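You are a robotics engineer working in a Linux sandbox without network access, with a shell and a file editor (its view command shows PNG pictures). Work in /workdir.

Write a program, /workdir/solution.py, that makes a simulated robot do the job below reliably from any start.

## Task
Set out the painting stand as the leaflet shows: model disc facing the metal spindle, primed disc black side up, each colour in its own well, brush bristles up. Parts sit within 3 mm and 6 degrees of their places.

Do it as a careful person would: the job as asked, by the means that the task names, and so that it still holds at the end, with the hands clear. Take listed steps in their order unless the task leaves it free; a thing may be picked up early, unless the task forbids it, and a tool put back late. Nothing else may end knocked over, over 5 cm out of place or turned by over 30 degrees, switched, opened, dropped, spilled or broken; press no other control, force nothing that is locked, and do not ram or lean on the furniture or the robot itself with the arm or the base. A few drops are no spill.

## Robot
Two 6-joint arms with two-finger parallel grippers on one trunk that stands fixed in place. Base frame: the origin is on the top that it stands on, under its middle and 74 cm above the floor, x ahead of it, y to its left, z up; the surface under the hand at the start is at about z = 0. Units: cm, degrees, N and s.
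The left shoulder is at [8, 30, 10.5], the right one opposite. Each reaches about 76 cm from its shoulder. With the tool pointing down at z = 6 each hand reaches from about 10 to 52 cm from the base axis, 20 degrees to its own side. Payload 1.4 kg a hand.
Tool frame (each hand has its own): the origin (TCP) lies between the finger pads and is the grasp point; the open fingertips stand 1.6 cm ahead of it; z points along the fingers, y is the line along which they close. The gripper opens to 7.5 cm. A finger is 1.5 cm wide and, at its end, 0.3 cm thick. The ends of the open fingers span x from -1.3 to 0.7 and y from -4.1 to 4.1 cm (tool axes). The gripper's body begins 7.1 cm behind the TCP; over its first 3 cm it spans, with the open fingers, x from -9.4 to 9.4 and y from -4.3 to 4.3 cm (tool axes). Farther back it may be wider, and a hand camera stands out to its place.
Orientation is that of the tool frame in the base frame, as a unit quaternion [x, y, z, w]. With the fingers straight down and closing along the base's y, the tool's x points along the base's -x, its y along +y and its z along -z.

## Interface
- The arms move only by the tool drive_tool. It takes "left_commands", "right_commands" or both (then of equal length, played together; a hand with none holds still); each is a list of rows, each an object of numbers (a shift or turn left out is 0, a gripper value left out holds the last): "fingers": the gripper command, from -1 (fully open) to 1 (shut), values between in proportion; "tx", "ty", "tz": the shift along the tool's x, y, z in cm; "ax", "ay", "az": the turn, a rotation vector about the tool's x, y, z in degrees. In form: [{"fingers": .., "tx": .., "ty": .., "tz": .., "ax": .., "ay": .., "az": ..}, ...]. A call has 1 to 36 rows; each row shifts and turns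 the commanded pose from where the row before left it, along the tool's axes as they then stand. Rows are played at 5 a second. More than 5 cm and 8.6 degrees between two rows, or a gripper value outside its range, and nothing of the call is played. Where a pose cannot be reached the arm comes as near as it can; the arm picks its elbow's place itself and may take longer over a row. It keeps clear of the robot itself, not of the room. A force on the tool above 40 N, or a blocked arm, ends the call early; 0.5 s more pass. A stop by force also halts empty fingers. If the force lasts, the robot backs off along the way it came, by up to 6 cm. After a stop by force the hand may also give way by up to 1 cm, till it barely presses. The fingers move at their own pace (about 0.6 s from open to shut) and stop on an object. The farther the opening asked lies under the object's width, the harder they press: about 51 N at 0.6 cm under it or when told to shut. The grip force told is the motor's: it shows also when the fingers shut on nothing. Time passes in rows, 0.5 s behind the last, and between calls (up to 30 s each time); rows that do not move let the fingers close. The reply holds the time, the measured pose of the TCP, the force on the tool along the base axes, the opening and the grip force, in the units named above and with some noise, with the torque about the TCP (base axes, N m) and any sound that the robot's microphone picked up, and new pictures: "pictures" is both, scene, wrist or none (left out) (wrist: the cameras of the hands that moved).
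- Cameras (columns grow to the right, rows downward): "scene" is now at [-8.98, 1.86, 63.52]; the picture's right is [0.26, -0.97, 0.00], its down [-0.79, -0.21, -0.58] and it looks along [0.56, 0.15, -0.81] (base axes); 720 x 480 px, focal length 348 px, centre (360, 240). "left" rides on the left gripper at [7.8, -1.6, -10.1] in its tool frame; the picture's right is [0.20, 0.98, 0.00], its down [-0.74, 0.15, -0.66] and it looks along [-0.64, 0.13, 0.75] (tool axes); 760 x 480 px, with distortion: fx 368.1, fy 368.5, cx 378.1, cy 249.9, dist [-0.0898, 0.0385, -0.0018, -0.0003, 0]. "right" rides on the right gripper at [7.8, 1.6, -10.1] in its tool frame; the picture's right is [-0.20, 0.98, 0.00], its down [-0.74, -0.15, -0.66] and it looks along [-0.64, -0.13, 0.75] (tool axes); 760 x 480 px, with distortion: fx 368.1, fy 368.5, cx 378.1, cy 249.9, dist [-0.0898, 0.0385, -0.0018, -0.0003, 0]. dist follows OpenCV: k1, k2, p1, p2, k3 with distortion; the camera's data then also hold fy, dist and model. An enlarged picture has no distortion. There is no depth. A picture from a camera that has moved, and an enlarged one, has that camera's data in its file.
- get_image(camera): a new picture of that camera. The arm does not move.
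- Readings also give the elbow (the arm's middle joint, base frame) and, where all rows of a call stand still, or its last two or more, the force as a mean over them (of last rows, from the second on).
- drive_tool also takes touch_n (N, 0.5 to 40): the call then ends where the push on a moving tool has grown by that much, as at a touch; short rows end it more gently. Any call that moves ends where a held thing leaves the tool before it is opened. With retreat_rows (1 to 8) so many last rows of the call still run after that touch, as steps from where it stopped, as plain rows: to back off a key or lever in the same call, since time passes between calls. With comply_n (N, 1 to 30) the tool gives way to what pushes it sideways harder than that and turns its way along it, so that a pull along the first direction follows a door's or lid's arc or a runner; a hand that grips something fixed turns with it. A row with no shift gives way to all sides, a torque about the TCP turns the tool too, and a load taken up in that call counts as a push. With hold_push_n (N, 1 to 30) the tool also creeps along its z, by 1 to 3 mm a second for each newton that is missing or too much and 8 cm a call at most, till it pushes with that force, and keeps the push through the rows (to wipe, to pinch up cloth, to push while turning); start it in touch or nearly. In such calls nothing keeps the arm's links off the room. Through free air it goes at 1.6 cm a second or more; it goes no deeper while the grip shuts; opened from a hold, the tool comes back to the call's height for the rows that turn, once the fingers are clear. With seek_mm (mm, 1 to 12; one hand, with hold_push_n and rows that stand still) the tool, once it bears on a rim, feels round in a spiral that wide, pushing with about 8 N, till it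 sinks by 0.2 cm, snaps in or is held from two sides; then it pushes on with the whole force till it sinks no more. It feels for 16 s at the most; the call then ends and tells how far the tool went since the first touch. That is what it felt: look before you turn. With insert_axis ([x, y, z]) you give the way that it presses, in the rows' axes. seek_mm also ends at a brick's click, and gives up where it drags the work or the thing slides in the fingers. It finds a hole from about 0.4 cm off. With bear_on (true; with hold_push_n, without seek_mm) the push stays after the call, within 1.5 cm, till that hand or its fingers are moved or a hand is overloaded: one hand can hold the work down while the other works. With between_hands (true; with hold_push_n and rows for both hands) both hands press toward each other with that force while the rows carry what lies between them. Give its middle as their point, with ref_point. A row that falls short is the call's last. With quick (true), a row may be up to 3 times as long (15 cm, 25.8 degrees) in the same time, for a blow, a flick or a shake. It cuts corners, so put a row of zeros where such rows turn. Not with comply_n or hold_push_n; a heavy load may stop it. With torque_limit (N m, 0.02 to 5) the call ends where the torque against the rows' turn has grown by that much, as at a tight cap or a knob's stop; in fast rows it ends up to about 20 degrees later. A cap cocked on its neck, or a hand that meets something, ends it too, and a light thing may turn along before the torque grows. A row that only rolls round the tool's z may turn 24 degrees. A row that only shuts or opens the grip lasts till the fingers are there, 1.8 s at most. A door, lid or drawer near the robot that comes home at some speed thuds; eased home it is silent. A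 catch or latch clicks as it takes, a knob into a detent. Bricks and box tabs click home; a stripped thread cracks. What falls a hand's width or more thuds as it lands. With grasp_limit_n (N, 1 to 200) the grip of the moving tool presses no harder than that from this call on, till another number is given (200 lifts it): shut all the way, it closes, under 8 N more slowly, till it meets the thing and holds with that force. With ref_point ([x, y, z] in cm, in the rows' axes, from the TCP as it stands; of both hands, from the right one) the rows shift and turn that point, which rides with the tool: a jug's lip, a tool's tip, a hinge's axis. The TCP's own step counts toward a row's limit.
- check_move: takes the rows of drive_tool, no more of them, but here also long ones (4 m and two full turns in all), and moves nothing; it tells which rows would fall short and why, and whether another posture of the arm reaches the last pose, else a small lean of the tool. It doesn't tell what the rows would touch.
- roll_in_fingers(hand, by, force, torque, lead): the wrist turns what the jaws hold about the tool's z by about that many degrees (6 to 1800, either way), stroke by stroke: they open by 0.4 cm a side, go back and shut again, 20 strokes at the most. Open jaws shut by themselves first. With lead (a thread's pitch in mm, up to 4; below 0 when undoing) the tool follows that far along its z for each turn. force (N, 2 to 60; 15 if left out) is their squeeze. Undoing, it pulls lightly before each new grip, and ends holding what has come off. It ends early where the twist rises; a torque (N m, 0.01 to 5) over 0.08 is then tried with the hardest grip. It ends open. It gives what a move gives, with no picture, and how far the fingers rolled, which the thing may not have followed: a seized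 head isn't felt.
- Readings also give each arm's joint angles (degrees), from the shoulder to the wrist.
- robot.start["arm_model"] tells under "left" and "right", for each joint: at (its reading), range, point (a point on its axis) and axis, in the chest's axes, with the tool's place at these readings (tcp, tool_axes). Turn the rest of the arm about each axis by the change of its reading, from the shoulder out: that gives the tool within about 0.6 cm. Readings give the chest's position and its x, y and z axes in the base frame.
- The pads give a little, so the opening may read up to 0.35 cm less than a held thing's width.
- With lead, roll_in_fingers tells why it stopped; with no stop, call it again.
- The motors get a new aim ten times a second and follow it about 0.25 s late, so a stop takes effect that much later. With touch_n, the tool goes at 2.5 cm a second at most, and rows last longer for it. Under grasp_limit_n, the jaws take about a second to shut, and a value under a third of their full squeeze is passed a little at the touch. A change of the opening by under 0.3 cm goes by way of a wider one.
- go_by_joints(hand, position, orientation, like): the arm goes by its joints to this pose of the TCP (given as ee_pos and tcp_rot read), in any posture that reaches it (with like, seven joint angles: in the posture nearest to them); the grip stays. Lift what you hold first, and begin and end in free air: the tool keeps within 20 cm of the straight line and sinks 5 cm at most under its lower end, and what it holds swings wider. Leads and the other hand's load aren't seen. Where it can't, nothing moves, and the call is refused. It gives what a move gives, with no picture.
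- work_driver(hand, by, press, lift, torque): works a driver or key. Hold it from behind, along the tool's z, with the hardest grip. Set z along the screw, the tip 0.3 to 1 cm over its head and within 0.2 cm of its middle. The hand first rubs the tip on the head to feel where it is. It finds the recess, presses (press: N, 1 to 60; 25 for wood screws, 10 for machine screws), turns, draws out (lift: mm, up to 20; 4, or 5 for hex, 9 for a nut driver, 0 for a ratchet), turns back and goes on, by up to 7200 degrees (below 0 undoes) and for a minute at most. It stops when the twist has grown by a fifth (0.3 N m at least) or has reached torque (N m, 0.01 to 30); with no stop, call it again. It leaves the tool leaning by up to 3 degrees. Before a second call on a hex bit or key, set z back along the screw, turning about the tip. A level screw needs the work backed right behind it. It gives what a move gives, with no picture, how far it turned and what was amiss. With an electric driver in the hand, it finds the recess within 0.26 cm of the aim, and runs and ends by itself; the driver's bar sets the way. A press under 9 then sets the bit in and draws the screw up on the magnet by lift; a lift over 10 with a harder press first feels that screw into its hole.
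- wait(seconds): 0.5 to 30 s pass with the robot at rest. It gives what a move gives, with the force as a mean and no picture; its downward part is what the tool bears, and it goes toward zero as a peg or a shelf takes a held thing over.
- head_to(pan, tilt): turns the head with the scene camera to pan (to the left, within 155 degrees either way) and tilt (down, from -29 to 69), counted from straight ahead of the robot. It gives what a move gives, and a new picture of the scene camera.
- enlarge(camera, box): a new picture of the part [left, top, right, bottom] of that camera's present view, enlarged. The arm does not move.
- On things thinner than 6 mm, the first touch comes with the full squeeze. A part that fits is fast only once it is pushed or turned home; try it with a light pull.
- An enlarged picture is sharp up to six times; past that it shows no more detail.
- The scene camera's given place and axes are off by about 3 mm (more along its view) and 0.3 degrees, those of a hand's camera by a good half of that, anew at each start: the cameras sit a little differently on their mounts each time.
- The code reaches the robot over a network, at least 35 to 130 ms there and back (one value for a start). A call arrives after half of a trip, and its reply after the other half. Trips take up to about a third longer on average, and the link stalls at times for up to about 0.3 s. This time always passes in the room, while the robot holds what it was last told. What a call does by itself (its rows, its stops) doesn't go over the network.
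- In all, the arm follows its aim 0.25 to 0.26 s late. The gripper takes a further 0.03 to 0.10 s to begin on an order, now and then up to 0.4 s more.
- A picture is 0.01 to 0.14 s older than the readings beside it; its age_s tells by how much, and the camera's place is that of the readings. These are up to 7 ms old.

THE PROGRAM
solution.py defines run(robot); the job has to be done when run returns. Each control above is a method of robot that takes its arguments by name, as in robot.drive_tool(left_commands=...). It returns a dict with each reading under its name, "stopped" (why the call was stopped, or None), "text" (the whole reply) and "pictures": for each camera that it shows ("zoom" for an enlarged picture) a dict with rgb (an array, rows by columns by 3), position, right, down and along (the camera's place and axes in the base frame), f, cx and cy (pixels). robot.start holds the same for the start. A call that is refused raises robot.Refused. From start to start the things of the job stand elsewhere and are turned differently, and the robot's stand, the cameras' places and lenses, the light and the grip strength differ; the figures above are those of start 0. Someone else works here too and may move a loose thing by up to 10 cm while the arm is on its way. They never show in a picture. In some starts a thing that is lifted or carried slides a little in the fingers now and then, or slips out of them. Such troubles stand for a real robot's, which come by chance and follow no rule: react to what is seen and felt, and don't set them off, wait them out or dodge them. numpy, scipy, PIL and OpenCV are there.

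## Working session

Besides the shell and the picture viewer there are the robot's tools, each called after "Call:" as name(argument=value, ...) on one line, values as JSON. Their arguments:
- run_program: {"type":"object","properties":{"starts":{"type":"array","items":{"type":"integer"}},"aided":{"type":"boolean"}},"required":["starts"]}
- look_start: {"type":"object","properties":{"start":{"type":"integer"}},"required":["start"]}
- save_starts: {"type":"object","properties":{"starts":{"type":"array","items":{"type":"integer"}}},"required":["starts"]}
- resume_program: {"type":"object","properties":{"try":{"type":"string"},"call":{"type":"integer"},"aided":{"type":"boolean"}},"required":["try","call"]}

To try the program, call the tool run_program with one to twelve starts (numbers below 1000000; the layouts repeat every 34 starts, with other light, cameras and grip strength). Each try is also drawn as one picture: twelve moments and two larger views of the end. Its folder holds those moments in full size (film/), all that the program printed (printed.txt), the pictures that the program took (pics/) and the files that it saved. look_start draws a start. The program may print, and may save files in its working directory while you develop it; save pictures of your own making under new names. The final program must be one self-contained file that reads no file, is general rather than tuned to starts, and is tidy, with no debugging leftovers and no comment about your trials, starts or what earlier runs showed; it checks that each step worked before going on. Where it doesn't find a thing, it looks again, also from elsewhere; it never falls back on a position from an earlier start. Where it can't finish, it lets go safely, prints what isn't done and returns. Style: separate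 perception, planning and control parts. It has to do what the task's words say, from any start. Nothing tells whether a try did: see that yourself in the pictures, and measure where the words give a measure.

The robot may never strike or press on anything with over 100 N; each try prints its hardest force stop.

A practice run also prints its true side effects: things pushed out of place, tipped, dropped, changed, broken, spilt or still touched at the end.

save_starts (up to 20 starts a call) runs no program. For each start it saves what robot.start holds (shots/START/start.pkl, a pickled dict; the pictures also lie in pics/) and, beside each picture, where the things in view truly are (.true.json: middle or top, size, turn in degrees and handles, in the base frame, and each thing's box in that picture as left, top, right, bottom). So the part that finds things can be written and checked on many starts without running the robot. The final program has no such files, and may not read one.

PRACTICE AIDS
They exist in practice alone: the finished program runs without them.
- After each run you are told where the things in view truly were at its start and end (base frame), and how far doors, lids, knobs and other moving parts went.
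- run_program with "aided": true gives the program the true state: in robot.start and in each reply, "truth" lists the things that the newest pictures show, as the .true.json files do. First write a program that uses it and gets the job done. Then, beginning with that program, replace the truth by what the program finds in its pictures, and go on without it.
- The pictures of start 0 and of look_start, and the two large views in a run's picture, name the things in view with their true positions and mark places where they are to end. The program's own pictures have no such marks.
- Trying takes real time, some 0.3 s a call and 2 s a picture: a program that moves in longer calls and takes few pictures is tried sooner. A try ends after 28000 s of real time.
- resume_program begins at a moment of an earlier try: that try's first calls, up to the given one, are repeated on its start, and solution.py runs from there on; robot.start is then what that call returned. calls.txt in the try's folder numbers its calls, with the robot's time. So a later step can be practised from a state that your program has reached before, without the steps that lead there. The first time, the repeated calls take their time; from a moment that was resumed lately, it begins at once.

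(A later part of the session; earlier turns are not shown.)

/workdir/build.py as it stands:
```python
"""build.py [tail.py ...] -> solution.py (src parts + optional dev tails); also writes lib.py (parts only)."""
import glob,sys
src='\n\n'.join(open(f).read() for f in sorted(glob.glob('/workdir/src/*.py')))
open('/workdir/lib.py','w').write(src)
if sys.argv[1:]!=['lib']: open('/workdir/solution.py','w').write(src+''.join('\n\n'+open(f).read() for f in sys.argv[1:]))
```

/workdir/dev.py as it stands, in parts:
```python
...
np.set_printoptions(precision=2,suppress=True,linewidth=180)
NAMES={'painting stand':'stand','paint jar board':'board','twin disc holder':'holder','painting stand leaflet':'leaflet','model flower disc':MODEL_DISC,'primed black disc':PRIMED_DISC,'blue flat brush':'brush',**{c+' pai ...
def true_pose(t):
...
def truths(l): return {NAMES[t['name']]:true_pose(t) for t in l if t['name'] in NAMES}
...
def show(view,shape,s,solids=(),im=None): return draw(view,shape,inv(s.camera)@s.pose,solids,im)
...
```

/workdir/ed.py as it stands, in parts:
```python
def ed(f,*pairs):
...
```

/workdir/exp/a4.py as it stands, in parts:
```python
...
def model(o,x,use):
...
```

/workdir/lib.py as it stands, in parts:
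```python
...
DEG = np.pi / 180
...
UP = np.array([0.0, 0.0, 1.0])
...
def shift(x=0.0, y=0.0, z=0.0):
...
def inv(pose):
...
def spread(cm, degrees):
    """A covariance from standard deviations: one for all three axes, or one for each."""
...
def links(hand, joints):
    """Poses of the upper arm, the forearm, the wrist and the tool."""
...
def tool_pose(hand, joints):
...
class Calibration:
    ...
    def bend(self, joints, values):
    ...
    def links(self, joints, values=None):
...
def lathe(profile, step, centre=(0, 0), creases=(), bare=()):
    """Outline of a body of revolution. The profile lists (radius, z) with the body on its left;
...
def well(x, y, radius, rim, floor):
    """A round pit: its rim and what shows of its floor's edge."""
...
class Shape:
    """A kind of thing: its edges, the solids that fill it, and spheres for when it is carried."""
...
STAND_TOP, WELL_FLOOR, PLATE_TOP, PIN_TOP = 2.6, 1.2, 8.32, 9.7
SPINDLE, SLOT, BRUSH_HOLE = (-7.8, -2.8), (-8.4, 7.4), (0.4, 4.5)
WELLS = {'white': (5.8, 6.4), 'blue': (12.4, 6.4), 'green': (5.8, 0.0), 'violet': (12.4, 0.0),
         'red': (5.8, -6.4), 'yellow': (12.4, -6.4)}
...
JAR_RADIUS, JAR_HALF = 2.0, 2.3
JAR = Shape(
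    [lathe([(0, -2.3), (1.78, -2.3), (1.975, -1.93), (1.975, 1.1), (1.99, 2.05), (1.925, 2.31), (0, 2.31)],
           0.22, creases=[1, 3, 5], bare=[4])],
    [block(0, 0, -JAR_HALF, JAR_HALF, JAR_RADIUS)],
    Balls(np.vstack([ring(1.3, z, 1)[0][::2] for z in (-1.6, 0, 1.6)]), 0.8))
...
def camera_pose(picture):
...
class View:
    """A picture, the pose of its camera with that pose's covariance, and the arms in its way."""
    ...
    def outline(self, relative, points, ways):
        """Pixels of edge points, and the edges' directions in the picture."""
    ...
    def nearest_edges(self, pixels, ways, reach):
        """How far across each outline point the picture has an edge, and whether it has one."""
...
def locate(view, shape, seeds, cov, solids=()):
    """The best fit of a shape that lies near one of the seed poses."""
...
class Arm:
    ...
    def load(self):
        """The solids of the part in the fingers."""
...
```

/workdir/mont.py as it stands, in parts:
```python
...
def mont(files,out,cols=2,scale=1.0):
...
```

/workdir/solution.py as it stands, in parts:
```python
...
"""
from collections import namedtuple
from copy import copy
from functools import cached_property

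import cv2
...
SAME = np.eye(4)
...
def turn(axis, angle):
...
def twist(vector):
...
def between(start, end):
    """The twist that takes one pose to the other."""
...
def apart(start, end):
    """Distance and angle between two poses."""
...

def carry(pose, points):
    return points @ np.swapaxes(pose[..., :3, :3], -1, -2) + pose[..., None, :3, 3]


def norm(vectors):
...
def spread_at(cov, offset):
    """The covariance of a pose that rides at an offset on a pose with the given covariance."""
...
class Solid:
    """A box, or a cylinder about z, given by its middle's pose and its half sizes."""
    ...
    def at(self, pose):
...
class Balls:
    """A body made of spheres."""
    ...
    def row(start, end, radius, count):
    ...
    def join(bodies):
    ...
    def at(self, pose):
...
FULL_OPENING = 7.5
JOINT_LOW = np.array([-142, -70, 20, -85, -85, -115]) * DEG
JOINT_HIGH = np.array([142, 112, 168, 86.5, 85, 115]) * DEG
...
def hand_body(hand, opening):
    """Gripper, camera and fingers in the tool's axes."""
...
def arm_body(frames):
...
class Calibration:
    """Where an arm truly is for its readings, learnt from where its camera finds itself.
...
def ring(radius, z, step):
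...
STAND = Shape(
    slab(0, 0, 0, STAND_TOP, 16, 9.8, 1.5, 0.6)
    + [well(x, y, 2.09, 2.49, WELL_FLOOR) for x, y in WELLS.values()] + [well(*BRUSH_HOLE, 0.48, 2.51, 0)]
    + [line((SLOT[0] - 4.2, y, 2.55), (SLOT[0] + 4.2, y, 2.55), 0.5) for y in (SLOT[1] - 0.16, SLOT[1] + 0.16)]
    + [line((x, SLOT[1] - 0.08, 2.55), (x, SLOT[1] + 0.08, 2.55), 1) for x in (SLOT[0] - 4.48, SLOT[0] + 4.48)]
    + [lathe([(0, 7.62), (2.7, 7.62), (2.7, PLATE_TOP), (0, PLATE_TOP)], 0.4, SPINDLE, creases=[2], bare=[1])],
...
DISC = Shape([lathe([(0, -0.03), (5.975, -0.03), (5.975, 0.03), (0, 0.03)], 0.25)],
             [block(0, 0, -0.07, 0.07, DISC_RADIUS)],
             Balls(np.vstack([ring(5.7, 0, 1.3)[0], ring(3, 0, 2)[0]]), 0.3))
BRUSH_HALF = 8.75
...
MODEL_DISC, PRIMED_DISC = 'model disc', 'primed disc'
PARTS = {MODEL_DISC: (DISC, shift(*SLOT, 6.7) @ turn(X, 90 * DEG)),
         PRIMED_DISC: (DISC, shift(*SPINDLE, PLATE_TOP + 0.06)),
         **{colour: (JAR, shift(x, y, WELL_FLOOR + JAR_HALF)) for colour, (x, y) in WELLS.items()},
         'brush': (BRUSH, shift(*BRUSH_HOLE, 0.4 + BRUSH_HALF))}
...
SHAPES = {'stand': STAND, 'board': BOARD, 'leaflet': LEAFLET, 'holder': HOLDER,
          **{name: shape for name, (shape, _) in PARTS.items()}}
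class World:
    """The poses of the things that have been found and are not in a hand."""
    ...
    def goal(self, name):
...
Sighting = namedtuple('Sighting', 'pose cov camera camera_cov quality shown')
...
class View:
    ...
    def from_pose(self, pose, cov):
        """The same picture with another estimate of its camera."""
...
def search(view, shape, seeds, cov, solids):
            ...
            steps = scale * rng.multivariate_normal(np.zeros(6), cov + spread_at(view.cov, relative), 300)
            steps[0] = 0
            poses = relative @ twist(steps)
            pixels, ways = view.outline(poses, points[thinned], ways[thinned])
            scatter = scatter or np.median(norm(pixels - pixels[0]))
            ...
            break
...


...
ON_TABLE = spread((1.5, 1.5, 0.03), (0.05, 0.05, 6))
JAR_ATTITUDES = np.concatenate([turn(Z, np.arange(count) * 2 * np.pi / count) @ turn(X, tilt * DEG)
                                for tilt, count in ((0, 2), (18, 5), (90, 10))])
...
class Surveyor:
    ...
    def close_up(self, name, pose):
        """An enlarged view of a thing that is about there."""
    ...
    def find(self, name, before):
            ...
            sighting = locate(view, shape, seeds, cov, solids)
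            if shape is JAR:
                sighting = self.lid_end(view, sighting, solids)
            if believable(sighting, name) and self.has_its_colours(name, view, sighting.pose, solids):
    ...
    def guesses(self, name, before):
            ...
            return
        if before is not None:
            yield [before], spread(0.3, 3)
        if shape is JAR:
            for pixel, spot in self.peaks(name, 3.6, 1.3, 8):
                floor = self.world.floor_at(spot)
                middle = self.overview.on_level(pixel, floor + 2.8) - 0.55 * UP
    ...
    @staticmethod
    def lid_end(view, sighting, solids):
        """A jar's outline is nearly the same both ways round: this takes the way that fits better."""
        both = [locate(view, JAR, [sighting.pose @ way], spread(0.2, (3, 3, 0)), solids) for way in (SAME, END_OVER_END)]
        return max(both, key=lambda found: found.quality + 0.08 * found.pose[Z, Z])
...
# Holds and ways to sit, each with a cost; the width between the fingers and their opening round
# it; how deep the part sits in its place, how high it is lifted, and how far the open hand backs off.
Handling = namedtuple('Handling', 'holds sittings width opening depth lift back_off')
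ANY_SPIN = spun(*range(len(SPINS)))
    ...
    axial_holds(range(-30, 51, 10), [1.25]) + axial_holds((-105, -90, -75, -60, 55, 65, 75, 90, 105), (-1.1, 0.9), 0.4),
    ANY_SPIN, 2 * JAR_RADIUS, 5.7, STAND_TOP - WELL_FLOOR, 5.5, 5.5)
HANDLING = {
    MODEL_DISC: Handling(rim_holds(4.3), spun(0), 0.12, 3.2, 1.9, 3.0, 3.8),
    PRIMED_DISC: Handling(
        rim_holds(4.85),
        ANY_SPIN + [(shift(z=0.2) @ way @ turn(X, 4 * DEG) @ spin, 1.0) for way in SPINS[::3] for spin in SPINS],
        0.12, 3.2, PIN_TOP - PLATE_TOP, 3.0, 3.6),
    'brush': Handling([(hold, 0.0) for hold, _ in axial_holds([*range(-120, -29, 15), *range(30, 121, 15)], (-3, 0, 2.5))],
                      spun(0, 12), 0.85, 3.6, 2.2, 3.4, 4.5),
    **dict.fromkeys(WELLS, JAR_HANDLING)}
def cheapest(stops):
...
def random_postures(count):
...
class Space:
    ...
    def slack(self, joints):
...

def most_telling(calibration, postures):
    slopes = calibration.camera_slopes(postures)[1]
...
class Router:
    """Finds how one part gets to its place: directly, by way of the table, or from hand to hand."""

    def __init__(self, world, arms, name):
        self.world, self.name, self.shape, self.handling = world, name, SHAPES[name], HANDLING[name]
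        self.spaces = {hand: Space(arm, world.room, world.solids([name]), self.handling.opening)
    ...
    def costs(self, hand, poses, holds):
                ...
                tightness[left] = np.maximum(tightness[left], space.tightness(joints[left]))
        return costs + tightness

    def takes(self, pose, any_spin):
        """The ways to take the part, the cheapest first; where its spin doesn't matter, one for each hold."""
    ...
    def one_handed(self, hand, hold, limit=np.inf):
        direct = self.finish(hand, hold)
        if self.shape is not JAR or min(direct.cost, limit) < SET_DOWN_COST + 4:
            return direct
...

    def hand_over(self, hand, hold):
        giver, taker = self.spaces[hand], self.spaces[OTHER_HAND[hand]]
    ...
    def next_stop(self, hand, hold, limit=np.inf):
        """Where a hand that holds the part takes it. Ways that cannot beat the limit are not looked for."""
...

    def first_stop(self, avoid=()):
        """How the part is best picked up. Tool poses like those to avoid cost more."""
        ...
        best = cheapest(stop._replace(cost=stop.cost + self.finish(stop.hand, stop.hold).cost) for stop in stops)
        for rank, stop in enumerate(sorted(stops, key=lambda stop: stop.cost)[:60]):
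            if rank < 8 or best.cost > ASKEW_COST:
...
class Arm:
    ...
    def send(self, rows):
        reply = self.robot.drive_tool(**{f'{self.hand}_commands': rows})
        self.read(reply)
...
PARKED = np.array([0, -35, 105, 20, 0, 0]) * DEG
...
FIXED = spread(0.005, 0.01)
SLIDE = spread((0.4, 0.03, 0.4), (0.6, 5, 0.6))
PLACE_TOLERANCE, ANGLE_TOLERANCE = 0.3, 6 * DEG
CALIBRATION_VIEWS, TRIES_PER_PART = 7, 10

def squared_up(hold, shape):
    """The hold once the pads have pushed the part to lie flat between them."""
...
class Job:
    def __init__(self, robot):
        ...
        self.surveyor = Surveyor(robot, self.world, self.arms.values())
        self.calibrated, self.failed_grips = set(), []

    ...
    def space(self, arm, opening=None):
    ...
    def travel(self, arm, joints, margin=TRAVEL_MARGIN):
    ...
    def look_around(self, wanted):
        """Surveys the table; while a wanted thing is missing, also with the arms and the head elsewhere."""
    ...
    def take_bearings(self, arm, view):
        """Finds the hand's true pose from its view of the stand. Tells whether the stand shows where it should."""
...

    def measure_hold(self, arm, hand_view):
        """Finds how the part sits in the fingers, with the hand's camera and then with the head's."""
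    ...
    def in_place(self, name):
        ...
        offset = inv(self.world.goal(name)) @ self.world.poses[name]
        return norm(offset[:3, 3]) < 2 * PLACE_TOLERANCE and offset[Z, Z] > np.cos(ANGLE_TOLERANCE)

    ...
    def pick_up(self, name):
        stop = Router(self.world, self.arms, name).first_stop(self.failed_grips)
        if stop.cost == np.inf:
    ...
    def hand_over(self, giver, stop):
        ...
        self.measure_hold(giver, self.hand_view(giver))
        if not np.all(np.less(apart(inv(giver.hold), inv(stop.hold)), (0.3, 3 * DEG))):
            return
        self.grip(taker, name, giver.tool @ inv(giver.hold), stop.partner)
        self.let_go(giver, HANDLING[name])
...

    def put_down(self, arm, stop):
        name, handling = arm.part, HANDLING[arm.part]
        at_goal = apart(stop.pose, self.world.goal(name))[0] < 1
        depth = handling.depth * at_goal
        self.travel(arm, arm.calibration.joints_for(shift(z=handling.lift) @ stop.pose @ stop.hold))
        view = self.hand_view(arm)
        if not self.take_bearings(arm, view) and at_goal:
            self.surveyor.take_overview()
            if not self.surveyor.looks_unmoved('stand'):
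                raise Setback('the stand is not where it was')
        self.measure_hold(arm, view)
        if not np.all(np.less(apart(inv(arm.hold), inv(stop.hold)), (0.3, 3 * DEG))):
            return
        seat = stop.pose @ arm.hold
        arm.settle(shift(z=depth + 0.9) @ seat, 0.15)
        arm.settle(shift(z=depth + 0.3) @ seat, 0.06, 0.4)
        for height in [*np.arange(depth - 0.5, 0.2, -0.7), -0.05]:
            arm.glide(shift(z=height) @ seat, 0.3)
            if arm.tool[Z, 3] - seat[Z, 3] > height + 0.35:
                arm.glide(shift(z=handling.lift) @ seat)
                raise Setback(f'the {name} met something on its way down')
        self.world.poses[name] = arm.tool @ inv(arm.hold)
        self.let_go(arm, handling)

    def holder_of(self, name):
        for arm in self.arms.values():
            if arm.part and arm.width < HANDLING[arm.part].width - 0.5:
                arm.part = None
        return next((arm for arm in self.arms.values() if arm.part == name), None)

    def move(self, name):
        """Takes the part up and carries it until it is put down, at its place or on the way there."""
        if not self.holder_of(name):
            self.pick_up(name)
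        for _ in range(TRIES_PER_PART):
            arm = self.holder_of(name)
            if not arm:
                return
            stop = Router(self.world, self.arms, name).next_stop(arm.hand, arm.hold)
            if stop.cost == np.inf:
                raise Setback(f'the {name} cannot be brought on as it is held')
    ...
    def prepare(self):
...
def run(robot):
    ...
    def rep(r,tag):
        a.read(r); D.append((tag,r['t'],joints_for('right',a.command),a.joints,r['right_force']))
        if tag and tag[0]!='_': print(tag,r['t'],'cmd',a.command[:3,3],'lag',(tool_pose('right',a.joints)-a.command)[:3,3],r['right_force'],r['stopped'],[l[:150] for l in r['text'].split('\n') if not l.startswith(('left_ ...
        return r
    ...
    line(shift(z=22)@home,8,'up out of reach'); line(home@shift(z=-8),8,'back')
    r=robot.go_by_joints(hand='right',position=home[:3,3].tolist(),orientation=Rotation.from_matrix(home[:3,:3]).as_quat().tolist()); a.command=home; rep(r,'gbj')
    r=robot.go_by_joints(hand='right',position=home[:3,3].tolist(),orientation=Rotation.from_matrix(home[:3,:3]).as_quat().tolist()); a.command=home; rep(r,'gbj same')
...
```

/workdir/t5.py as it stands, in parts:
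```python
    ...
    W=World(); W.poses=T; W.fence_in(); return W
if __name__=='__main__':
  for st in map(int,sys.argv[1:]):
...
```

View /workdir/v/m.png

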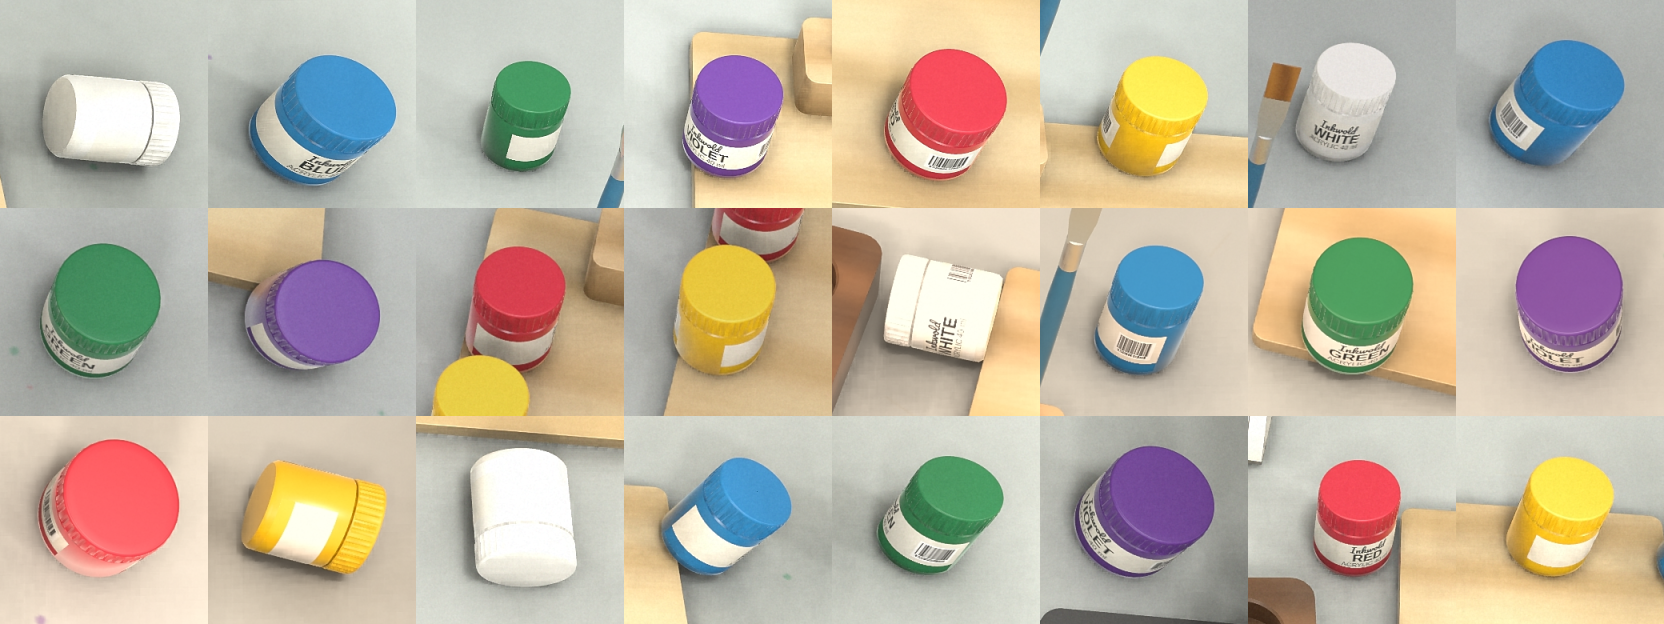

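```bash
cd /workdir && cat ed.py && cat > e1.py <<'E'
from ed import ed
ed('b',"""    PRIOR = np.r_[<...>    def bend(""",'''    SIZES = np.r_[np.array([1.5, 0.8, 0.8, 3, 3, 3]) * DEG, np.array([0.01, 0.4, 0.4, 0.4, 0.3, 0.1]) * DEG,
                  1.5, 1.2, 0.7, np.array([0.5, 1, 0.5]) * DEG, np.full(3, 0.15), np.full(3, 0.2 * DEG)]
    PLAY = spread(0.07, 0.13)

    def __init__(self, hand, mount):
        self.hand, self.given_mount = hand, mount
        self.values, self.sightings = np.zeros(len(self.SIZES)), []
        # However large the single errors are, with the hand over the table they nearly cancel at the fingertips.
        tips = self.links(np.array([[0, 15, 90, 70, 0, 0]]) * DEG, self.nudged())[3][:, :3, 3]
        slopes = (tips[1:] - tips[0]) / 1e-5
        self.prior_weight = np.diag(self.SIZES ** -2) + slopes @ slopes.T / 0.8 ** 2
        self.cov = np.linalg.inv(self.prior_weight)

    def nudged(self):
        return self.values + 1e-5 * np.eye(len(self.values) + 1)[:, 1:]

''',
"trials = self.values + np.vstack([0 * self.PRIOR, 1e-5 * np.eye(len(self.PRIOR))])","trials = self.nudged()",
"np.diag(self.PRIOR ** -2))","self.prior_weight)","self.values / self.PRIOR ** 2)","self.prior_weight @ self.values)",
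"def joint_room(",'''def sag(hand, joints, weight):
    """How far the soft joints give under a weight in the hand, for a stack of postures."""
    heights = tool_pose(hand, joints[:, None] + 1e-5 * np.eye(7)[:, 1:])[..., Z, 3]
    return weight * (heights[:, :1] - heights[:, 1:]) / 1e-5 / JOINT_STIFFNESS


def joint_room(''',
"\n\n# Cuts through","""
JOINT_STIFFNESS = np.array([8000, 8000, 8000, 1000, 1000, 1000])
JOINT_TRAIL = np.array([0.13, 0.26, 0.21, 0.15, 0.15, 0.13]) * DEG

# Cuts through""")
ed('c',"STAND_TOP, WELL_FLOOR, PLATE_TOP, PIN_TOP = 2.6, 1.2, 8.32, 9.7","STAND_TOP, WELL_FLOOR, PLATE_TOP, PIN_TOP = 2.6, 1.4, 8.32, 9.7",
"well(x, y, 2.09, 2.49, WELL_FLOOR)","well(x, y, 2.09, 2.49, 1.2)",
"shift(*SLOT, 6.7)","shift(*SLOT, 6.9)","shift(*SPINDLE, PLATE_TOP + 0.06)","shift(*SPINDLE, 8.58)",
"DISC_RADIUS = 6.0","""LABELLED_JAR = Shape(
    JAR.sources + [lathe([(1.975, z - 0.01), (1.975, z), (1.975, z + 0.01)], 0.33, creases=[1]) for z in (-1.4, 0.45)],
    JAR.solids, JAR.balls)
DISC_RADIUS = 6.0""",
"**{colour: (JAR, shift(x, y, WELL_FLOOR + JAR_HALF)) for colour, (x, y) in WELLS.items()},",
"""**{colour: (JAR if colour == 'white' else LABELLED_JAR, shift(x, y, WELL_FLOOR + JAR_HALF))
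            for colour, (x, y) in WELLS.items()},""")
E
python3 e1.py && python3 build.py lib && cat > a12.py <<'E'
from dev import *
R={z:[] for z in(-1.4,.45)}; Q=[]
for s in (35,40,47,52):
    L=pickle.load(open(f'runs/007_start{s}/log.pkl','rb'))
    for e in L:
        tag,r=e['tag'],e['r']
        if 'paint jar' in str(tag) and 'board' not in tag and 'white' not in tag:
            T=truths(r['truth']).get(NAMES[tag])
            if T is None or T[2,2]<.99: continue
            p=r['pictures']['zoom']; v=View(p,camera_pose(p),spread(.3,.3),[]); a=locate(v,JAR,[T],spread(.1,(.3,.3,0)))
            rel=inv(a.camera)@a.pose
            for z,src in zip(R,LABELLED_JAR.sources[1:]):
                P,W=src(inv(rel)[:3,3]); u,t=v.outline(rel,P,W); o,ok=v.nearest_edges(u,t,4); u2,_=v.outline(rel,P+.1*UP,W); k=((u2-u)*t[:,::-1]*[1,-1]).sum(1)/.1
                R[z].append(np.median((o/k)[ok]))
            Q.append((a.quality,locate(v,LABELLED_JAR,[T],spread(.1,(.3,.3,0))).quality))
for z in R: print(z,np.array(R[z]))
print(np.array(Q).T)
E
OMP_NUM_THREADS=1 python3 a12.py
```

```text
def ed(f,*pairs):
    import glob; f=glob.glob(f'/workdir/src/{f}_*.py')[0] if len(f)==1 else f; s=open(f).read()
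    for a,b in zip(pairs[::2],pairs[1::2]):
        if '<...>' in a:
            p,q=a.split('<...>'); i=s.index(p); j=s.index(q,i+len(p)); s=s[:i]+b+s[j:]
        else:
            assert a in s,a; s=s.replace(a,b)
    open(f,'w').write(s)
-1.4 [0.12 0.1  0.07 0.06 0.11 0.07 0.01 0.09 0.12 0.12 0.15 0.06 0.07 0.11 0.05 0.09 0.13]
0.45 [0.08 0.07 0.06 0.06 0.09 0.07 0.02 0.09 0.1  0.09 0.11 0.1  0.07 0.08 0.06 0.08 0.1 ]
[[0.91 0.92 0.9  0.91 0.92 0.88 0.87 0.81 0.89 0.86 0.92 0.93 0.9  0.89 0.91 0.88 0.93]
 [0.88 0.85 0.9  0.91 0.86 0.8  0.88 0.78 0.85 0.8  0.93 0.92 0.88 0.83 0.9  0.88 0.85]]
```

```bash
cd /workdir && cat > src/g_control.py <<'E'
# ======================================================================================
# Control
# ======================================================================================

ROW_KEYS = ('tx', 'ty', 'tz', 'ax', 'ay', 'az')
ROWS_PER_CALL = 36
MOST_TRIM = 0.6 * DEG


class Setback(Exception):
    """A step did not work out. The job looks again and goes on from what it finds."""


class Arm:
    """One arm: its readings, what it holds, and its moves. Tool poses are true ones, in the world's axes."""

    def __init__(self, robot, hand):
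        self.robot, self.hand = robot, hand
        self.joints = self.width = self.part = self.hold = None
        self.read(robot.start)
        self.command = tool_pose(hand, self.joints)
        self.calibration = Calibration(hand, inv(self.command) @ camera_pose(robot.start['pictures'][hand]))
        # Near the present posture, the trim makes up for where the joints come to rest, and the drift
        # for what the calibration misses.
        self.trim, self.drift = np.zeros(6), SAME

    def read(self, reply):
        pose = shift(*reply[f'{self.hand}_ee_pos'])
        pose[:3, :3] = Rotation.from_quat(reply[f'{self.hand}_tcp_rot']).as_matrix()
        self.joints, self.width = joints_for(self.hand, pose), reply[f'{self.hand}_width']

    @property
    def tool(self):
        return self.drift @ self.calibration.links(self.joints)[3]

    @property
    def part_pose(self):
        return self.tool @ inv(self.hold)

    def body(self):
        return Balls.join([arm_body(self.calibration.links(self.joints)), hand_body(self.hand, self.width).at(self.tool)])

    def load(self):
        """The solids of the part in the fingers."""
        return [solid.at(self.part_pose) for solid in SHAPES[self.part].solids] if self.part else []

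    def joints_for(self, tool):
        return self.calibration.joints_for(inv(self.drift) @ tool)

    def send(self, rows, command):
        try:
            reply = self.robot.drive_tool(**{f'{self.hand}_commands': rows})
        except self.robot.Refused as refusal:
            raise Setback(f'a move was refused: {refusal}') from refusal
        self.read(reply)
        self.command = command
        if reply['stopped'] or 'out of reach' in reply['text']:
            self.hold_still(reply)
        if self.part and self.width < HANDLING[self.part].width - 0.5:
            lost, self.part = self.part, None
            raise Setback(f'the {lost} slipped out of the fingers')
        distance, angle = apart(command, tool_pose(self.hand, self.joints))
        if reply['stopped'] or distance > 2.5 or angle > 7 * DEG:
            self.hold_still(reply)
            raise Setback(reply['stopped'] or f'the {self.hand} arm fell short')

    def hold_still(self, reply):
        """Commands the measured pose, so that it is known where the next rows start."""
        self.command, self.trim = tool_pose(self.hand, self.joints), np.zeros(6)
        with suppress(self.robot.Refused):
            self.read(self.robot.go_by_joints(
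                hand=self.hand, position=self.command[:3, 3].tolist(), like=reply[f'{self.hand}_joint angles'],
                orientation=Rotation.from_matrix(self.command[:3, :3]).as_quat().tolist()))

    def play(self, postures):
        """Goes through the postures, one in each row, leading the joints by their friction and their sag."""
        lead = JOINT_TRAIL * np.tanh(np.diff([self.joints, *postures], axis=0) / (0.04 * DEG)) + self.trim
        lead -= sag(self.hand, postures, HANDLING[self.part].weight if self.part else 0)
        poses = tool_pose(self.hand, np.clip(postures + lead, JOINT_LOW - 1.4 * DEG, JOINT_HIGH + 1.4 * DEG))
        for chunk in np.array_split(poses, np.ceil(len(poses) / ROWS_PER_CALL)):
            steps = between(np.array([self.command, *chunk[:-1]]), chunk) / np.repeat([1, DEG], 3)
            self.send([dict(zip(ROW_KEYS, step)) for step in steps.tolist()], chunk[-1])

    def follow(self, path):
        """Goes through the postures of a path, starting and ending gently."""
        self.trim, self.drift = np.zeros(6), SAME
        fine = np.vstack([np.linspace(a, b, 300) for a, b in zip([self.joints, *path], path)])
        poses = tool_pose(self.hand, fine)
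        distances, angles = apart(poses[:-1], poses[1:])
        swings = np.abs(np.diff(fine, axis=0)).max(1)
        progress = np.r_[0, np.cumsum(np.max([distances / 3.5, angles / (7 * DEG), swings / (8 * DEG)], 0))]
        paces = np.r_[0.3, 0.6, np.ones(int(progress[-1])), 0.5, 0.2, 0]
        marks = np.cumsum(paces) / paces.sum() * progress[-1]
        self.play(np.transpose([np.interp(marks, progress, joint) for joint in fine.T]))

    def glide(self, tool, pace=1.0):
        """Moves the tool along a straight line, by at most the pace in each row."""
        step = between(self.tool, tool)
        count = int(max(norm(step[:3]), norm(step[3:]) / (3 * DEG)) / pace) + 1
        self.play(self.joints_for(self.tool @ twist(np.linspace(step / count, step, count))))

    def settle(self, tool, tolerance, pace=1.0, point=SAME):
        """Glides there, and trims until a point that rides on the tool is within the tolerance."""
        for _ in range(4):
            self.glide(tool, pace)
            miss = apart(self.tool @ point, tool @ point)[0]
            if miss < tolerance:
                return
            self.trim = np.clip(self.trim + (self.joints_for(tool) - self.joints) / 2, -MOST_TRIM, MOST_TRIM)
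        if miss > 0.5:
            raise Setback(f'the {self.hand} hand does not get to its aim')

    def fingers_to(self, opening):
        self.send([{'fingers': 1 - 2 * opening / FULL_OPENING}] * 2, self.command)

    def release(self, opening):
        """Takes the strain off the joints, so that the hand doesn't spring, and opens the fingers."""
        self.part, self.trim = None, np.zeros(6)
        self.glide(self.tool)
        self.fingers_to(opening)
E
cat > e1.py <<'E'
from ed import ed
ed('a',"from copy import copy","from contextlib import suppress\nfrom copy import copy",
"def carry(",'''def close(start, end, cm, degrees):
    distance, angle = apart(start, end)
    return (distance < cm) & (angle < degrees * DEG)


def carry(''')
ed('c',"(-1.4, 0.45)","(-1.31, 0.53)")
ed('d',"""            steps[0] = 0
""","""            steps[0] = 0
            steps[:, 5] *= shape.balls is None
""")
ed('e',"""            if shape is JAR:
                sighting = self.lid_end(view, sighting, solids)""","""            if len(seeds) > 1 and name in WELLS and sighting.quality > 0.45:
                sighting = self.lid_end(view, shape, sighting, solids)""",
"""        if before is not None:
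            yield [before], spread(0.3, 3)
        if shape is JAR:""","""        if before is not None:
            if 'stand' in poses and apart(before, self.world.goal(name))[0] < 1:
                yield [self.world.goal(name)], IN_SLOT if name == MODEL_DISC else SEATED
            yield [before], spread(0.3, 3)
        if name in WELLS:""",
"def lid_end(view, sighting, solids):","def lid_end(view, shape, sighting, solids):","locate(view, JAR, [sighting.pose @ way]","locate(view, shape, [sighting.pose @ way]",
"        if shape is JAR:\n            lid","        if name in WELLS:\n            lid",
"JAR_ATTITUDES =","SEATED, IN_SLOT = spread((0.08, 0.08, 0.04), 1), spread((0.3, 0.04, 0.08), (2, 0.5, 0))\nJAR_ATTITUDES =")
ed('f',"# it; how deep the part sits in its place, how high it is lifted, and how far the open hand backs off.",
"# it; how deep the part sits in its place, how high it is lifted, how far the open hand backs off;\n# and its weight in N.",
"depth lift back_off')","depth lift back_off weight')","5.5, 5.5)","5.5, 5.5, 0.75)","0.12, 3.2, 1.9, 3.0, 3.8)","0.12, 3.2, 1.7, 3.2, 3.8, 0.15)",
"0.12, 3.2, PIN_TOP - PLATE_TOP, 3.0, 3.6)","0.12, 3.2, 1.25, 3.2, 3.6, 0.15)","2.2, 3.4, 4.5)","2.2, 3.6, 4.5, 0.08)",
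"self.shape is not JAR or","self.name not in WELLS or",
"""    def __init__(self, world, arms, name):
""",'''    def __init__(self, world, arms, name, avoid):
        """Tool poses like those to avoid cost more."""
        self.avoid = avoid
''',
"""        return costs + tightness
""","""        looking_up = 1 + (tools @ space.model.mount)[:, Z, Z]
        return costs + tightness + 0.7 * looking_up + sum(2 * close(tool, tools, 2, 20) for tool in self.avoid)
""",
"""    def first_stop(self, avoid=()):<...>        best = cheapest(""",'''    def first_stop(self):
        """How the part is best picked up."""
        stops = self.takes(self.world.poses[self.name], self.spins_freely)
''',"enumerate(sorted(stops, key=lambda stop: stop.cost)[:60])","enumerate(stops[:60])",
"def most_telling(",'''def lowest_posture(space, hold):
    """The posture that brings a held part lowest over a free spot of the table."""
    joints = random_postures(150000)
    middles = (space.model.links(joints)[3] @ inv(hold))[:, :3, 3]
    over = np.flatnonzero((np.abs(middles - (28, 0, 8)) < (16, 26, 8)).all(1))
    return joints[over[np.argmin(middles[over, Z] + 100 * (space.slack(joints[over]) < 0))]]


def most_telling(''')
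ed('h',"PLACE_TOLERANCE, ANGLE_TOLERANCE = 0.3, 6 * DEG\nCALIBRATION_VIEWS, TRIES_PER_PART = 7, 10","""PLACE_TOLERANCE, ANGLE_TOLERANCE = 0.24, 5 * DEG
CALIBRATION_VIEWS, STEPS_PER_PART = 7, 30
# Where a part is aimed, from the middle of its place, after so many misses.
AIMS = np.vstack([np.zeros((2, 3)), ring(0.17, 0, 1)[0][[0, 6, 3, 9]], ring(0.3, 0, 1)[0][1::2]])""",
"        self.calibrated, self.failed_grips = set(), []","        self.misses, self.avoid = dict.fromkeys(PARTS, 0), []",
"    def measure_hold(<...>    def in_place(",'''    def stand_is_there(self):
        stand = self.world.poses['stand']
        solids = self.world.solids(['stand']) + [solid for arm in self.arms.values() for solid in arm.load()]
        sighting = locate(self.surveyor.close_up('stand', stand), STAND, [stand], FIXED, solids)
        return sighting.quality > 0.6 or sighting.shown < 0.1

    def measure_hold(self, arm, hand_view):
        """Finds how the part sits in the fingers, with the head's camera and the hand's."""
        name, tool, solids = arm.part, arm.tool, self.world.solids()
        hand_view = hand_view.from_pose(tool @ arm.calibration.mount, spread(0.07, 0.15))
        head_view = self.surveyor.close_up(name, arm.part_pose)
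        head_view = head_view.from_pose(head_view.pose, spread_at(spread(0.08, 0.2), inv(tool) @ head_view.pose))
        findings = []
        for wider, views in product((1, 12), permutations((hand_view, head_view))):
            pose, cov, drift, score = arm.part_pose, spread_at(SLIDE * wider, inv(arm.hold)), arm.drift, 0
            for view in views:
                sighting = locate(view, SHAPES[name], [pose], cov, solids)
                if sighting.quality > 0.62 and sighting.shown > 0.15:
                    pose, cov = sighting.pose, sighting.cov + spread(0.02, 0.1)
                    score += (sighting.quality - 0.5) * sighting.shown / wider ** 0.04
                    if view is head_view:
                        drift = view.pose @ inv(sighting.camera) @ drift
            findings.append((score, pose, drift))
        score, pose, drift = max(findings, key=lambda finding: finding[0])
        if not score and SHAPES[name] is DISC:
            arm.part = None
            raise Setback(f'the {name} slipped out of the fingers')
        arm.hold, arm.drift = inv(pose @ turn(Z, between(pose, arm.part_pose)[5])) @ tool, drift

''',"norm(offset[:3, 3]) < 2 * PLACE_TOLERANCE","norm(offset[:3, 3]) < PLACE_TOLERANCE",
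"        arm.glide(pose @ hold @ backed @ shift(z=1))<...>    def pick_up(",'''        self.avoid.append(pose @ hold)
        arm.glide(pose @ hold @ backed @ shift(z=1))
        try:
            arm.settle(pose @ hold, 0.15)
            arm.fingers_to(0)
            if not -0.4 < arm.width - handling.width < 0.3:
                raise Setback(f'the fingers missed the {name}')
        except Setback:
            self.let_go(arm, handling)
            raise
        self.avoid.pop()
        arm.part, arm.hold = name, squared_up(inv(pose) @ arm.tool, SHAPES[name])
        self.world.poses.pop(name, None)

    @staticmethod
    def let_go(arm, handling):
        arm.release(handling.opening)
        arm.glide(arm.tool @ shift(z=-handling.back_off))

''',"Router(self.world, self.arms, name).first_stop(self.failed_grips)","Router(self.world, self.arms, name, self.avoid).first_stop()",
"np.all(np.less(apart(inv(giver.hold), inv(stop.hold)), (0.3, 3 * DEG)))","close(inv(giver.hold), inv(stop.hold), 0.5, 4)",
"giver.tool @ inv(giver.hold)","giver.part_pose",
"    def put_down(<...>    # ---- The whole",'''    def put_down(self, arm, stop):
        name, handling = arm.part, HANDLING[arm.part]
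        at_goal = apart(stop.pose, self.world.goal(name))[0] < 1
        self.travel(arm, arm.calibration.joints_for(shift(z=handling.lift) @ stop.pose @ stop.hold))
        view = self.hand_view(arm)
        if not self.take_bearings(arm, view) and at_goal and not self.stand_is_there():
            self.look_around(['stand'])
            raise Setback('the stand is not where it was')
        self.measure_hold(arm, view)
        if not close(inv(arm.hold), inv(stop.hold), 0.5, 4):
            return
        if at_goal:
            self.thread(arm, stop.pose)
        arm.glide(shift(z=-0.3) @ stop.pose @ arm.hold, 0.4)
        self.world.poses[name] = arm.part_pose
        self.let_go(arm, handling)

    def thread(self, arm, pose):
        """Starts the part into its place. The soft joints tell whether it has gone in or rests on a rim."""
        name, handling = arm.part, HANDLING[arm.part]
        mouth = shift(*AIMS[self.misses[name] % len(AIMS)] + handling.depth * UP) @ pose @ arm.hold
        foot = inv(pose @ arm.hold) @ shift(z=-handling.foot) @ pose
        arm.glide(shift(z=1) @ mouth)
        arm.settle(shift(z=0.35) @ mouth, 0.1, 0.4, foot)
        arm.glide(shift(z=-1.05) @ mouth, 0.3)
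        if (arm.tool @ foot - mouth @ foot)[Z, 3] > -0.6:
            self.misses[name] += 1
            arm.glide(shift(z=handling.lift - handling.depth) @ mouth)
            raise Setback(f'the {name} met something on its way down')

    def carry_on(self, arm):
        """Brings the held part to its next stop."""
        stop = Router(self.world, self.arms, arm.part, self.avoid).next_stop(arm.hand, arm.hold)
        if stop.cost == np.inf:
            self.lay_aside(arm)
        elif stop.partner is None:
            self.put_down(arm, stop)
        else:
            self.hand_over(arm, stop)

    def lay_aside(self, arm):
        self.travel(arm, lowest_posture(self.space(arm), arm.hold))
        arm.release(HANDLING[arm.part].opening)

''',"    def set_out(<...>    undone =",'''    def next_part(self, given_up):
        """The first part in the leaflet's order that is not in its place, after a fresh look."""
        self.look_around(['stand'])
        for name in PARTS:
            if name not in given_up and name not in self.world.poses and name in self.look_around([name]):
                given_up.add(name)
            if name not in given_up and not self.in_place(name):
                return name
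        return None

    def set_out(self):
        steps, given_up, name = Counter(), set(), None
        while 'stand' in self.world.poses and steps[name] < STEPS_PER_PART + 3:
            holder = next((arm for arm in self.arms.values() if arm.part), None)
            try:
                if not holder:
                    name = self.next_part(given_up)
                    if name is None:
                        return
                    self.pick_up(name)
                elif name in given_up:
                    self.lay_aside(holder)
                else:
                    self.carry_on(holder)
            except Setback as setback:
                print(f'Setback: {setback}')
            steps[name] += 1
            if steps[name] >= STEPS_PER_PART:
                given_up.add(name)

    def wind_up(self):
        for arm in self.arms.values():
            with suppress(Setback):
                if arm.part:
                    self.lay_aside(arm)
                if self.world.room:
                    self.travel(arm, PARKED)


def run(robot):
    job = Job(robot)
    try:
        job.prepare()
        job.set_out()
    except Setback as setback:
        print(f'Stopped: {setback}')
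    job.wind_up()
''')
ed('a',"from collections import namedtuple","from collections import Counter, namedtuple","from functools import cached_property","from functools import cached_property\nfrom itertools import permutations, product")
ed('f',"# and its weight in N.","# how far its middle is above its foot, and its weight in N.","back_off weight')","back_off foot weight')",
"5.5, 5.5, 0.75)","5.5, 5.5, JAR_HALF, 0.75)","3.8, 0.15)","3.8, DISC_RADIUS, 0.15)","3.6, 0.15)","3.6, 0.0, 0.15)","4.5, 0.08)","4.5, BRUSH_HALF, 0.08)")
E
python3 e1.py
cat > tail.py <<'E'
import time as _t, pickle as _pk, traceback as _tb
np.set_printoptions(precision=2,suppress=True,linewidth=200)
STEPS_PER_PART=14
_S=dict(n=0,t=0,depth=0,k=0,truth={},now={},t0=_t.time(),im={}); _F=open('log.txt','w')
_N={'painting stand':'stand','model flower disc':MODEL_DISC,'primed black disc':PRIMED_DISC,'blue flat brush':'brush',**{c+' paint jar':c for c in WELLS}}
def _log(*a): print(f"{_S['n']:3d} {_S['t']:4.0f}"+' '*_S['depth'],' '.join(' '.join(map(str,a)).split()).replace('[ ','[').replace(' ]',']'),file=_F,flush=True)
class _Robot:
    def __init__(s,r): s.r=r; s.start=r.start; s.Refused=r.Refused
    def __getattr__(s,m):
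        def f(**k):
            try: r=getattr(s.r,m)(**k)
            except s.Refused as e: _log('REPLY refused',m,e); raise
            _S['n']+=1; _S['t']=r.get('t',_S['t']); _S['last']=r
            x=[l for l in r.get('text','').split('\n') if not l.startswith(('left_','right_','chest','head','truth','t:','left joints','right joints'))]
            if x and m in('drive_tool','go_by_joints'): _log('REPLY',m,x)
            for t in r.get('truth') or []:
                n=_N.get(t['name'],t['name']); o=_S['truth'].get(n); c=_S['now'][n]=np.r_[t['centre'],t['tilt']/20]
                held=any(a.part==n for a in _S['job'].arms.values())
                if o is not None and norm(o-c)>.15 and not held: _log('truth',n,t['centre'],t['yaw'],t['tilt'])
                if o is None or norm(o-c)>.15: _S['truth'][n]=c
            return r
        return f
def _err(a):
    w=_S['job'].world.poses
    if a.part in _S['now'] and 'stand' in w: return ['TRUE-est',_S['now'][a.part][:3]-a.part_pose[:3,3]-(_S['now']['stand'][:3]-w['stand'][:3,3])*[1,1,0],'tilt %.0f/%.0f'%(_S['now'][a.part][3]*20,np.arccos(a.part_pose[2,2])/DEG)]
    return []
def _wrap(cls,name,before=None,after=None):
    o=getattr(cls,name)
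    def f(*a,**k):
        if before: _log(name,*before(*a,**k))
        _S['depth']+=1
        try: r=o(*a,**k)
        except Setback as e:
            if not hasattr(e,'told'): e.told=1; _log('SETBACK',e)
            raise
        finally: _S['depth']-=1
        if after: _log(name,'->',*after(r,*a,**k))
        return r
    setattr(cls,name,f)
def _tw(a,b): return between(a,b)/np.repeat([1,DEG],3)
def _stop(r,*a,**k): return [f'{r.cost:.1f}',r.hand,'' if r.pose is None else r.pose[:3,3],'handover'*(r.partner is not None)]
def _snap(s):
    _pk.dump(('snap',_S['n'],dict(poses=s.world.poses,room=vars(s.world.room),avoid=s.avoid,arms={h:{**{k:v for k,v in vars(a).items() if k not in('robot','calibration')},'cal':vars(a.calibration)} for h,a in s.arms.items()})),_L); return ''
_wrap(Job,'prepare',lambda s:[_S.update(job=s) or ''])
_wrap(Job,'pick_up',lambda s,n:[n,f"======== real {_t.time()-_S['t0']:.0f}",_snap(s)]); _wrap(Job,'calibrate',None,lambda r,s,a:[a.hand,(a.calibration.values/a.calibration.SIZES).round(1)])
_wrap(Job,'carry_on',lambda s,a:[_snap(s)]); _wrap(Job,'lay_aside',lambda s,a:[])
_wrap(Job,'grip',lambda s,a,*b:[a.hand],lambda r,s,a,*b:['width',a.width]); _wrap(Job,'put_down',lambda s,a,b:_stop(b)); _wrap(Job,'hand_over',lambda s,a,b:_stop(b))
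_wrap(Job,'measure_hold',lambda s,a,*b:[_S.update(h=a.hold) or '',a.width],lambda r,s,a,*b:['slid',_tw(SAME,inv(a.hold)@_S['h']),'drift',(a.tool-inv(a.drift)@a.tool)[:3,3]]+_err(a))
_wrap(Router,'first_stop',None,_stop); _wrap(Surveyor,'survey',None,lambda r,s,*a:['missing',r])
_wrap(Surveyor,'find',None,lambda r,s,n,*a:[n]+([s.world.poses[n][:3,3],s.world.poses[n][:3,2]]+(['off',(inv(s.world.goal(n))@s.world.poses[n])[:3,3]] if n in PARTS and 'stand' in s.world.poses and apart(s.world.goal(n),s.world.poses[n])[0]<3 else []) if n in s.world.poses else [None]))
_wrap(Arm,'follow',None,lambda r,a,p:[a.hand,len(p),np.degrees(a.joints).round().astype(int),'lag',(tool_pose(a.hand,a.joints)-tool_pose(a.hand,p[-1]))[:3,3],a.width])
_wrap(Arm,'glide',None,lambda r,a,t,*b:[t[:3,3],'err',(a.tool-t)[:3,3],f'{apart(a.tool,t)[1]/DEG:.1f}',a.width]+_err(a)); _wrap(Arm,'release',lambda a,o:[])
_oloc=locate
def locate(view,shape,seeds,cov,solids=()):
    r=_oloc(view,shape,seeds,cov,solids); n=[k for k,v in SHAPES.items() if v is shape][0]; _S['k']+=1
    _log(f"loc{_S['k']} {dict(blue='jar').get(n,n).split()[-1]} {'hand' if view.distortion is not None else 'head'} q {r.quality:.2f} sh {r.shown:.2f} obj %.2f %.1f cam %.2f %.1f"%tuple(np.r_[apart(seeds[0],r.pose),apart(view.pose,r.camera)]/[1,DEG,1,DEG]))
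    key=hash(view.rgb[::7,::7].tobytes())
    if key not in _S['im']: _S['im'][key]=1; _pk.dump(('im',key,cv2.imencode('.jpg',view.rgb[:,:,::-1],[1,93,cv2.IMWRITE_JPEG_SAMPLING_FACTOR,cv2.IMWRITE_JPEG_SAMPLING_FACTOR_444])[1]),_L)
    _pk.dump(('loc',_S['k'],dict(im=key,pic=dict(f=view.focal[0],fy=view.focal[1],cx=view.centre[0]+.5,cy=view.centre[1]+.5,dist=view.distortion),pose=view.pose,cov=view.cov,cover=[vars(b) for b in view.cover],seeds=np.array(seeds),prior=cov,solids=[vars(b) for b in solids],shape=n,result=tuple(r))),_L); _L.flush()
    return r
_L=open('locs.pkl','wb'); _orun=run
def run(robot):
    try: _orun(_Robot(robot))
    except Exception: _log('CRASH',_tb.format_exc()); raise
    _log('END real',round(_t.time()-_S['t0']),'cpu',round(_t.process_time()))
E
cat > locs.py <<'E'
"""locs.py RUNDIR k k k -> v/m.png with the overlays of these locate calls; load(), case(), snap() for replays"""
from dev import *
def load(d):
    f=open(sorted(glob.glob(f'/workdir/runs/*{d if "start" in str(d) else "start"+str(d)}/locs.pkl'))[-1],'rb'); L={}
    try:
        while True: e=pickle.load(f); L[e[:2]]=e[2]
    except Exception: return L
def case(L,k):
    e=L['loc',k]; v=View(dict(e['pic'],rgb=cv2.imdecode(L['im',e['im']],1)[:,:,::-1].copy()),e['pose'],e['cov'],[Balls(**b) for b in e['cover']])
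    return (v,SHAPES[e['shape']],e['seeds'],e['prior'],[Solid(**b) for b in e['solids']]),Sighting(*e['result'])
def snap(L,n):
    e=L['snap',n]; W=World(); W.poses=e['poses']; W.room=Solid(**e['room']); arms={}
    for h,d in e['arms'].items():
        a=arms[h]=Arm.__new__(Arm); a.__dict__.update(d); a.calibration=Calibration.__new__(Calibration); a.calibration.__dict__.update(d['cal'])
    return W,arms,e['avoid']
if __name__=='__main__':
    ims=[]; L=load(sys.argv[1])
    for k in sys.argv[2:]:
        if k[0]=='s': L=load(k[1:]); continue
        a,r=case(L,int(k)); ims.append(cv2.putText(show(a[0],a[1],r,a[4]),f'{k} {r.quality:.2f}',(5,25),0,.9,(255,0,0),2))
    mont(ims,'/workdir/v/m.png',min(len(ims),2 if len(ims)<5 else 3),.8 if len(ims)<5 else .65)
E
python3 build.py tail.py && python3 -m pyflakes solution.py 2>/dev/null | head
```

```text
(no output)
```

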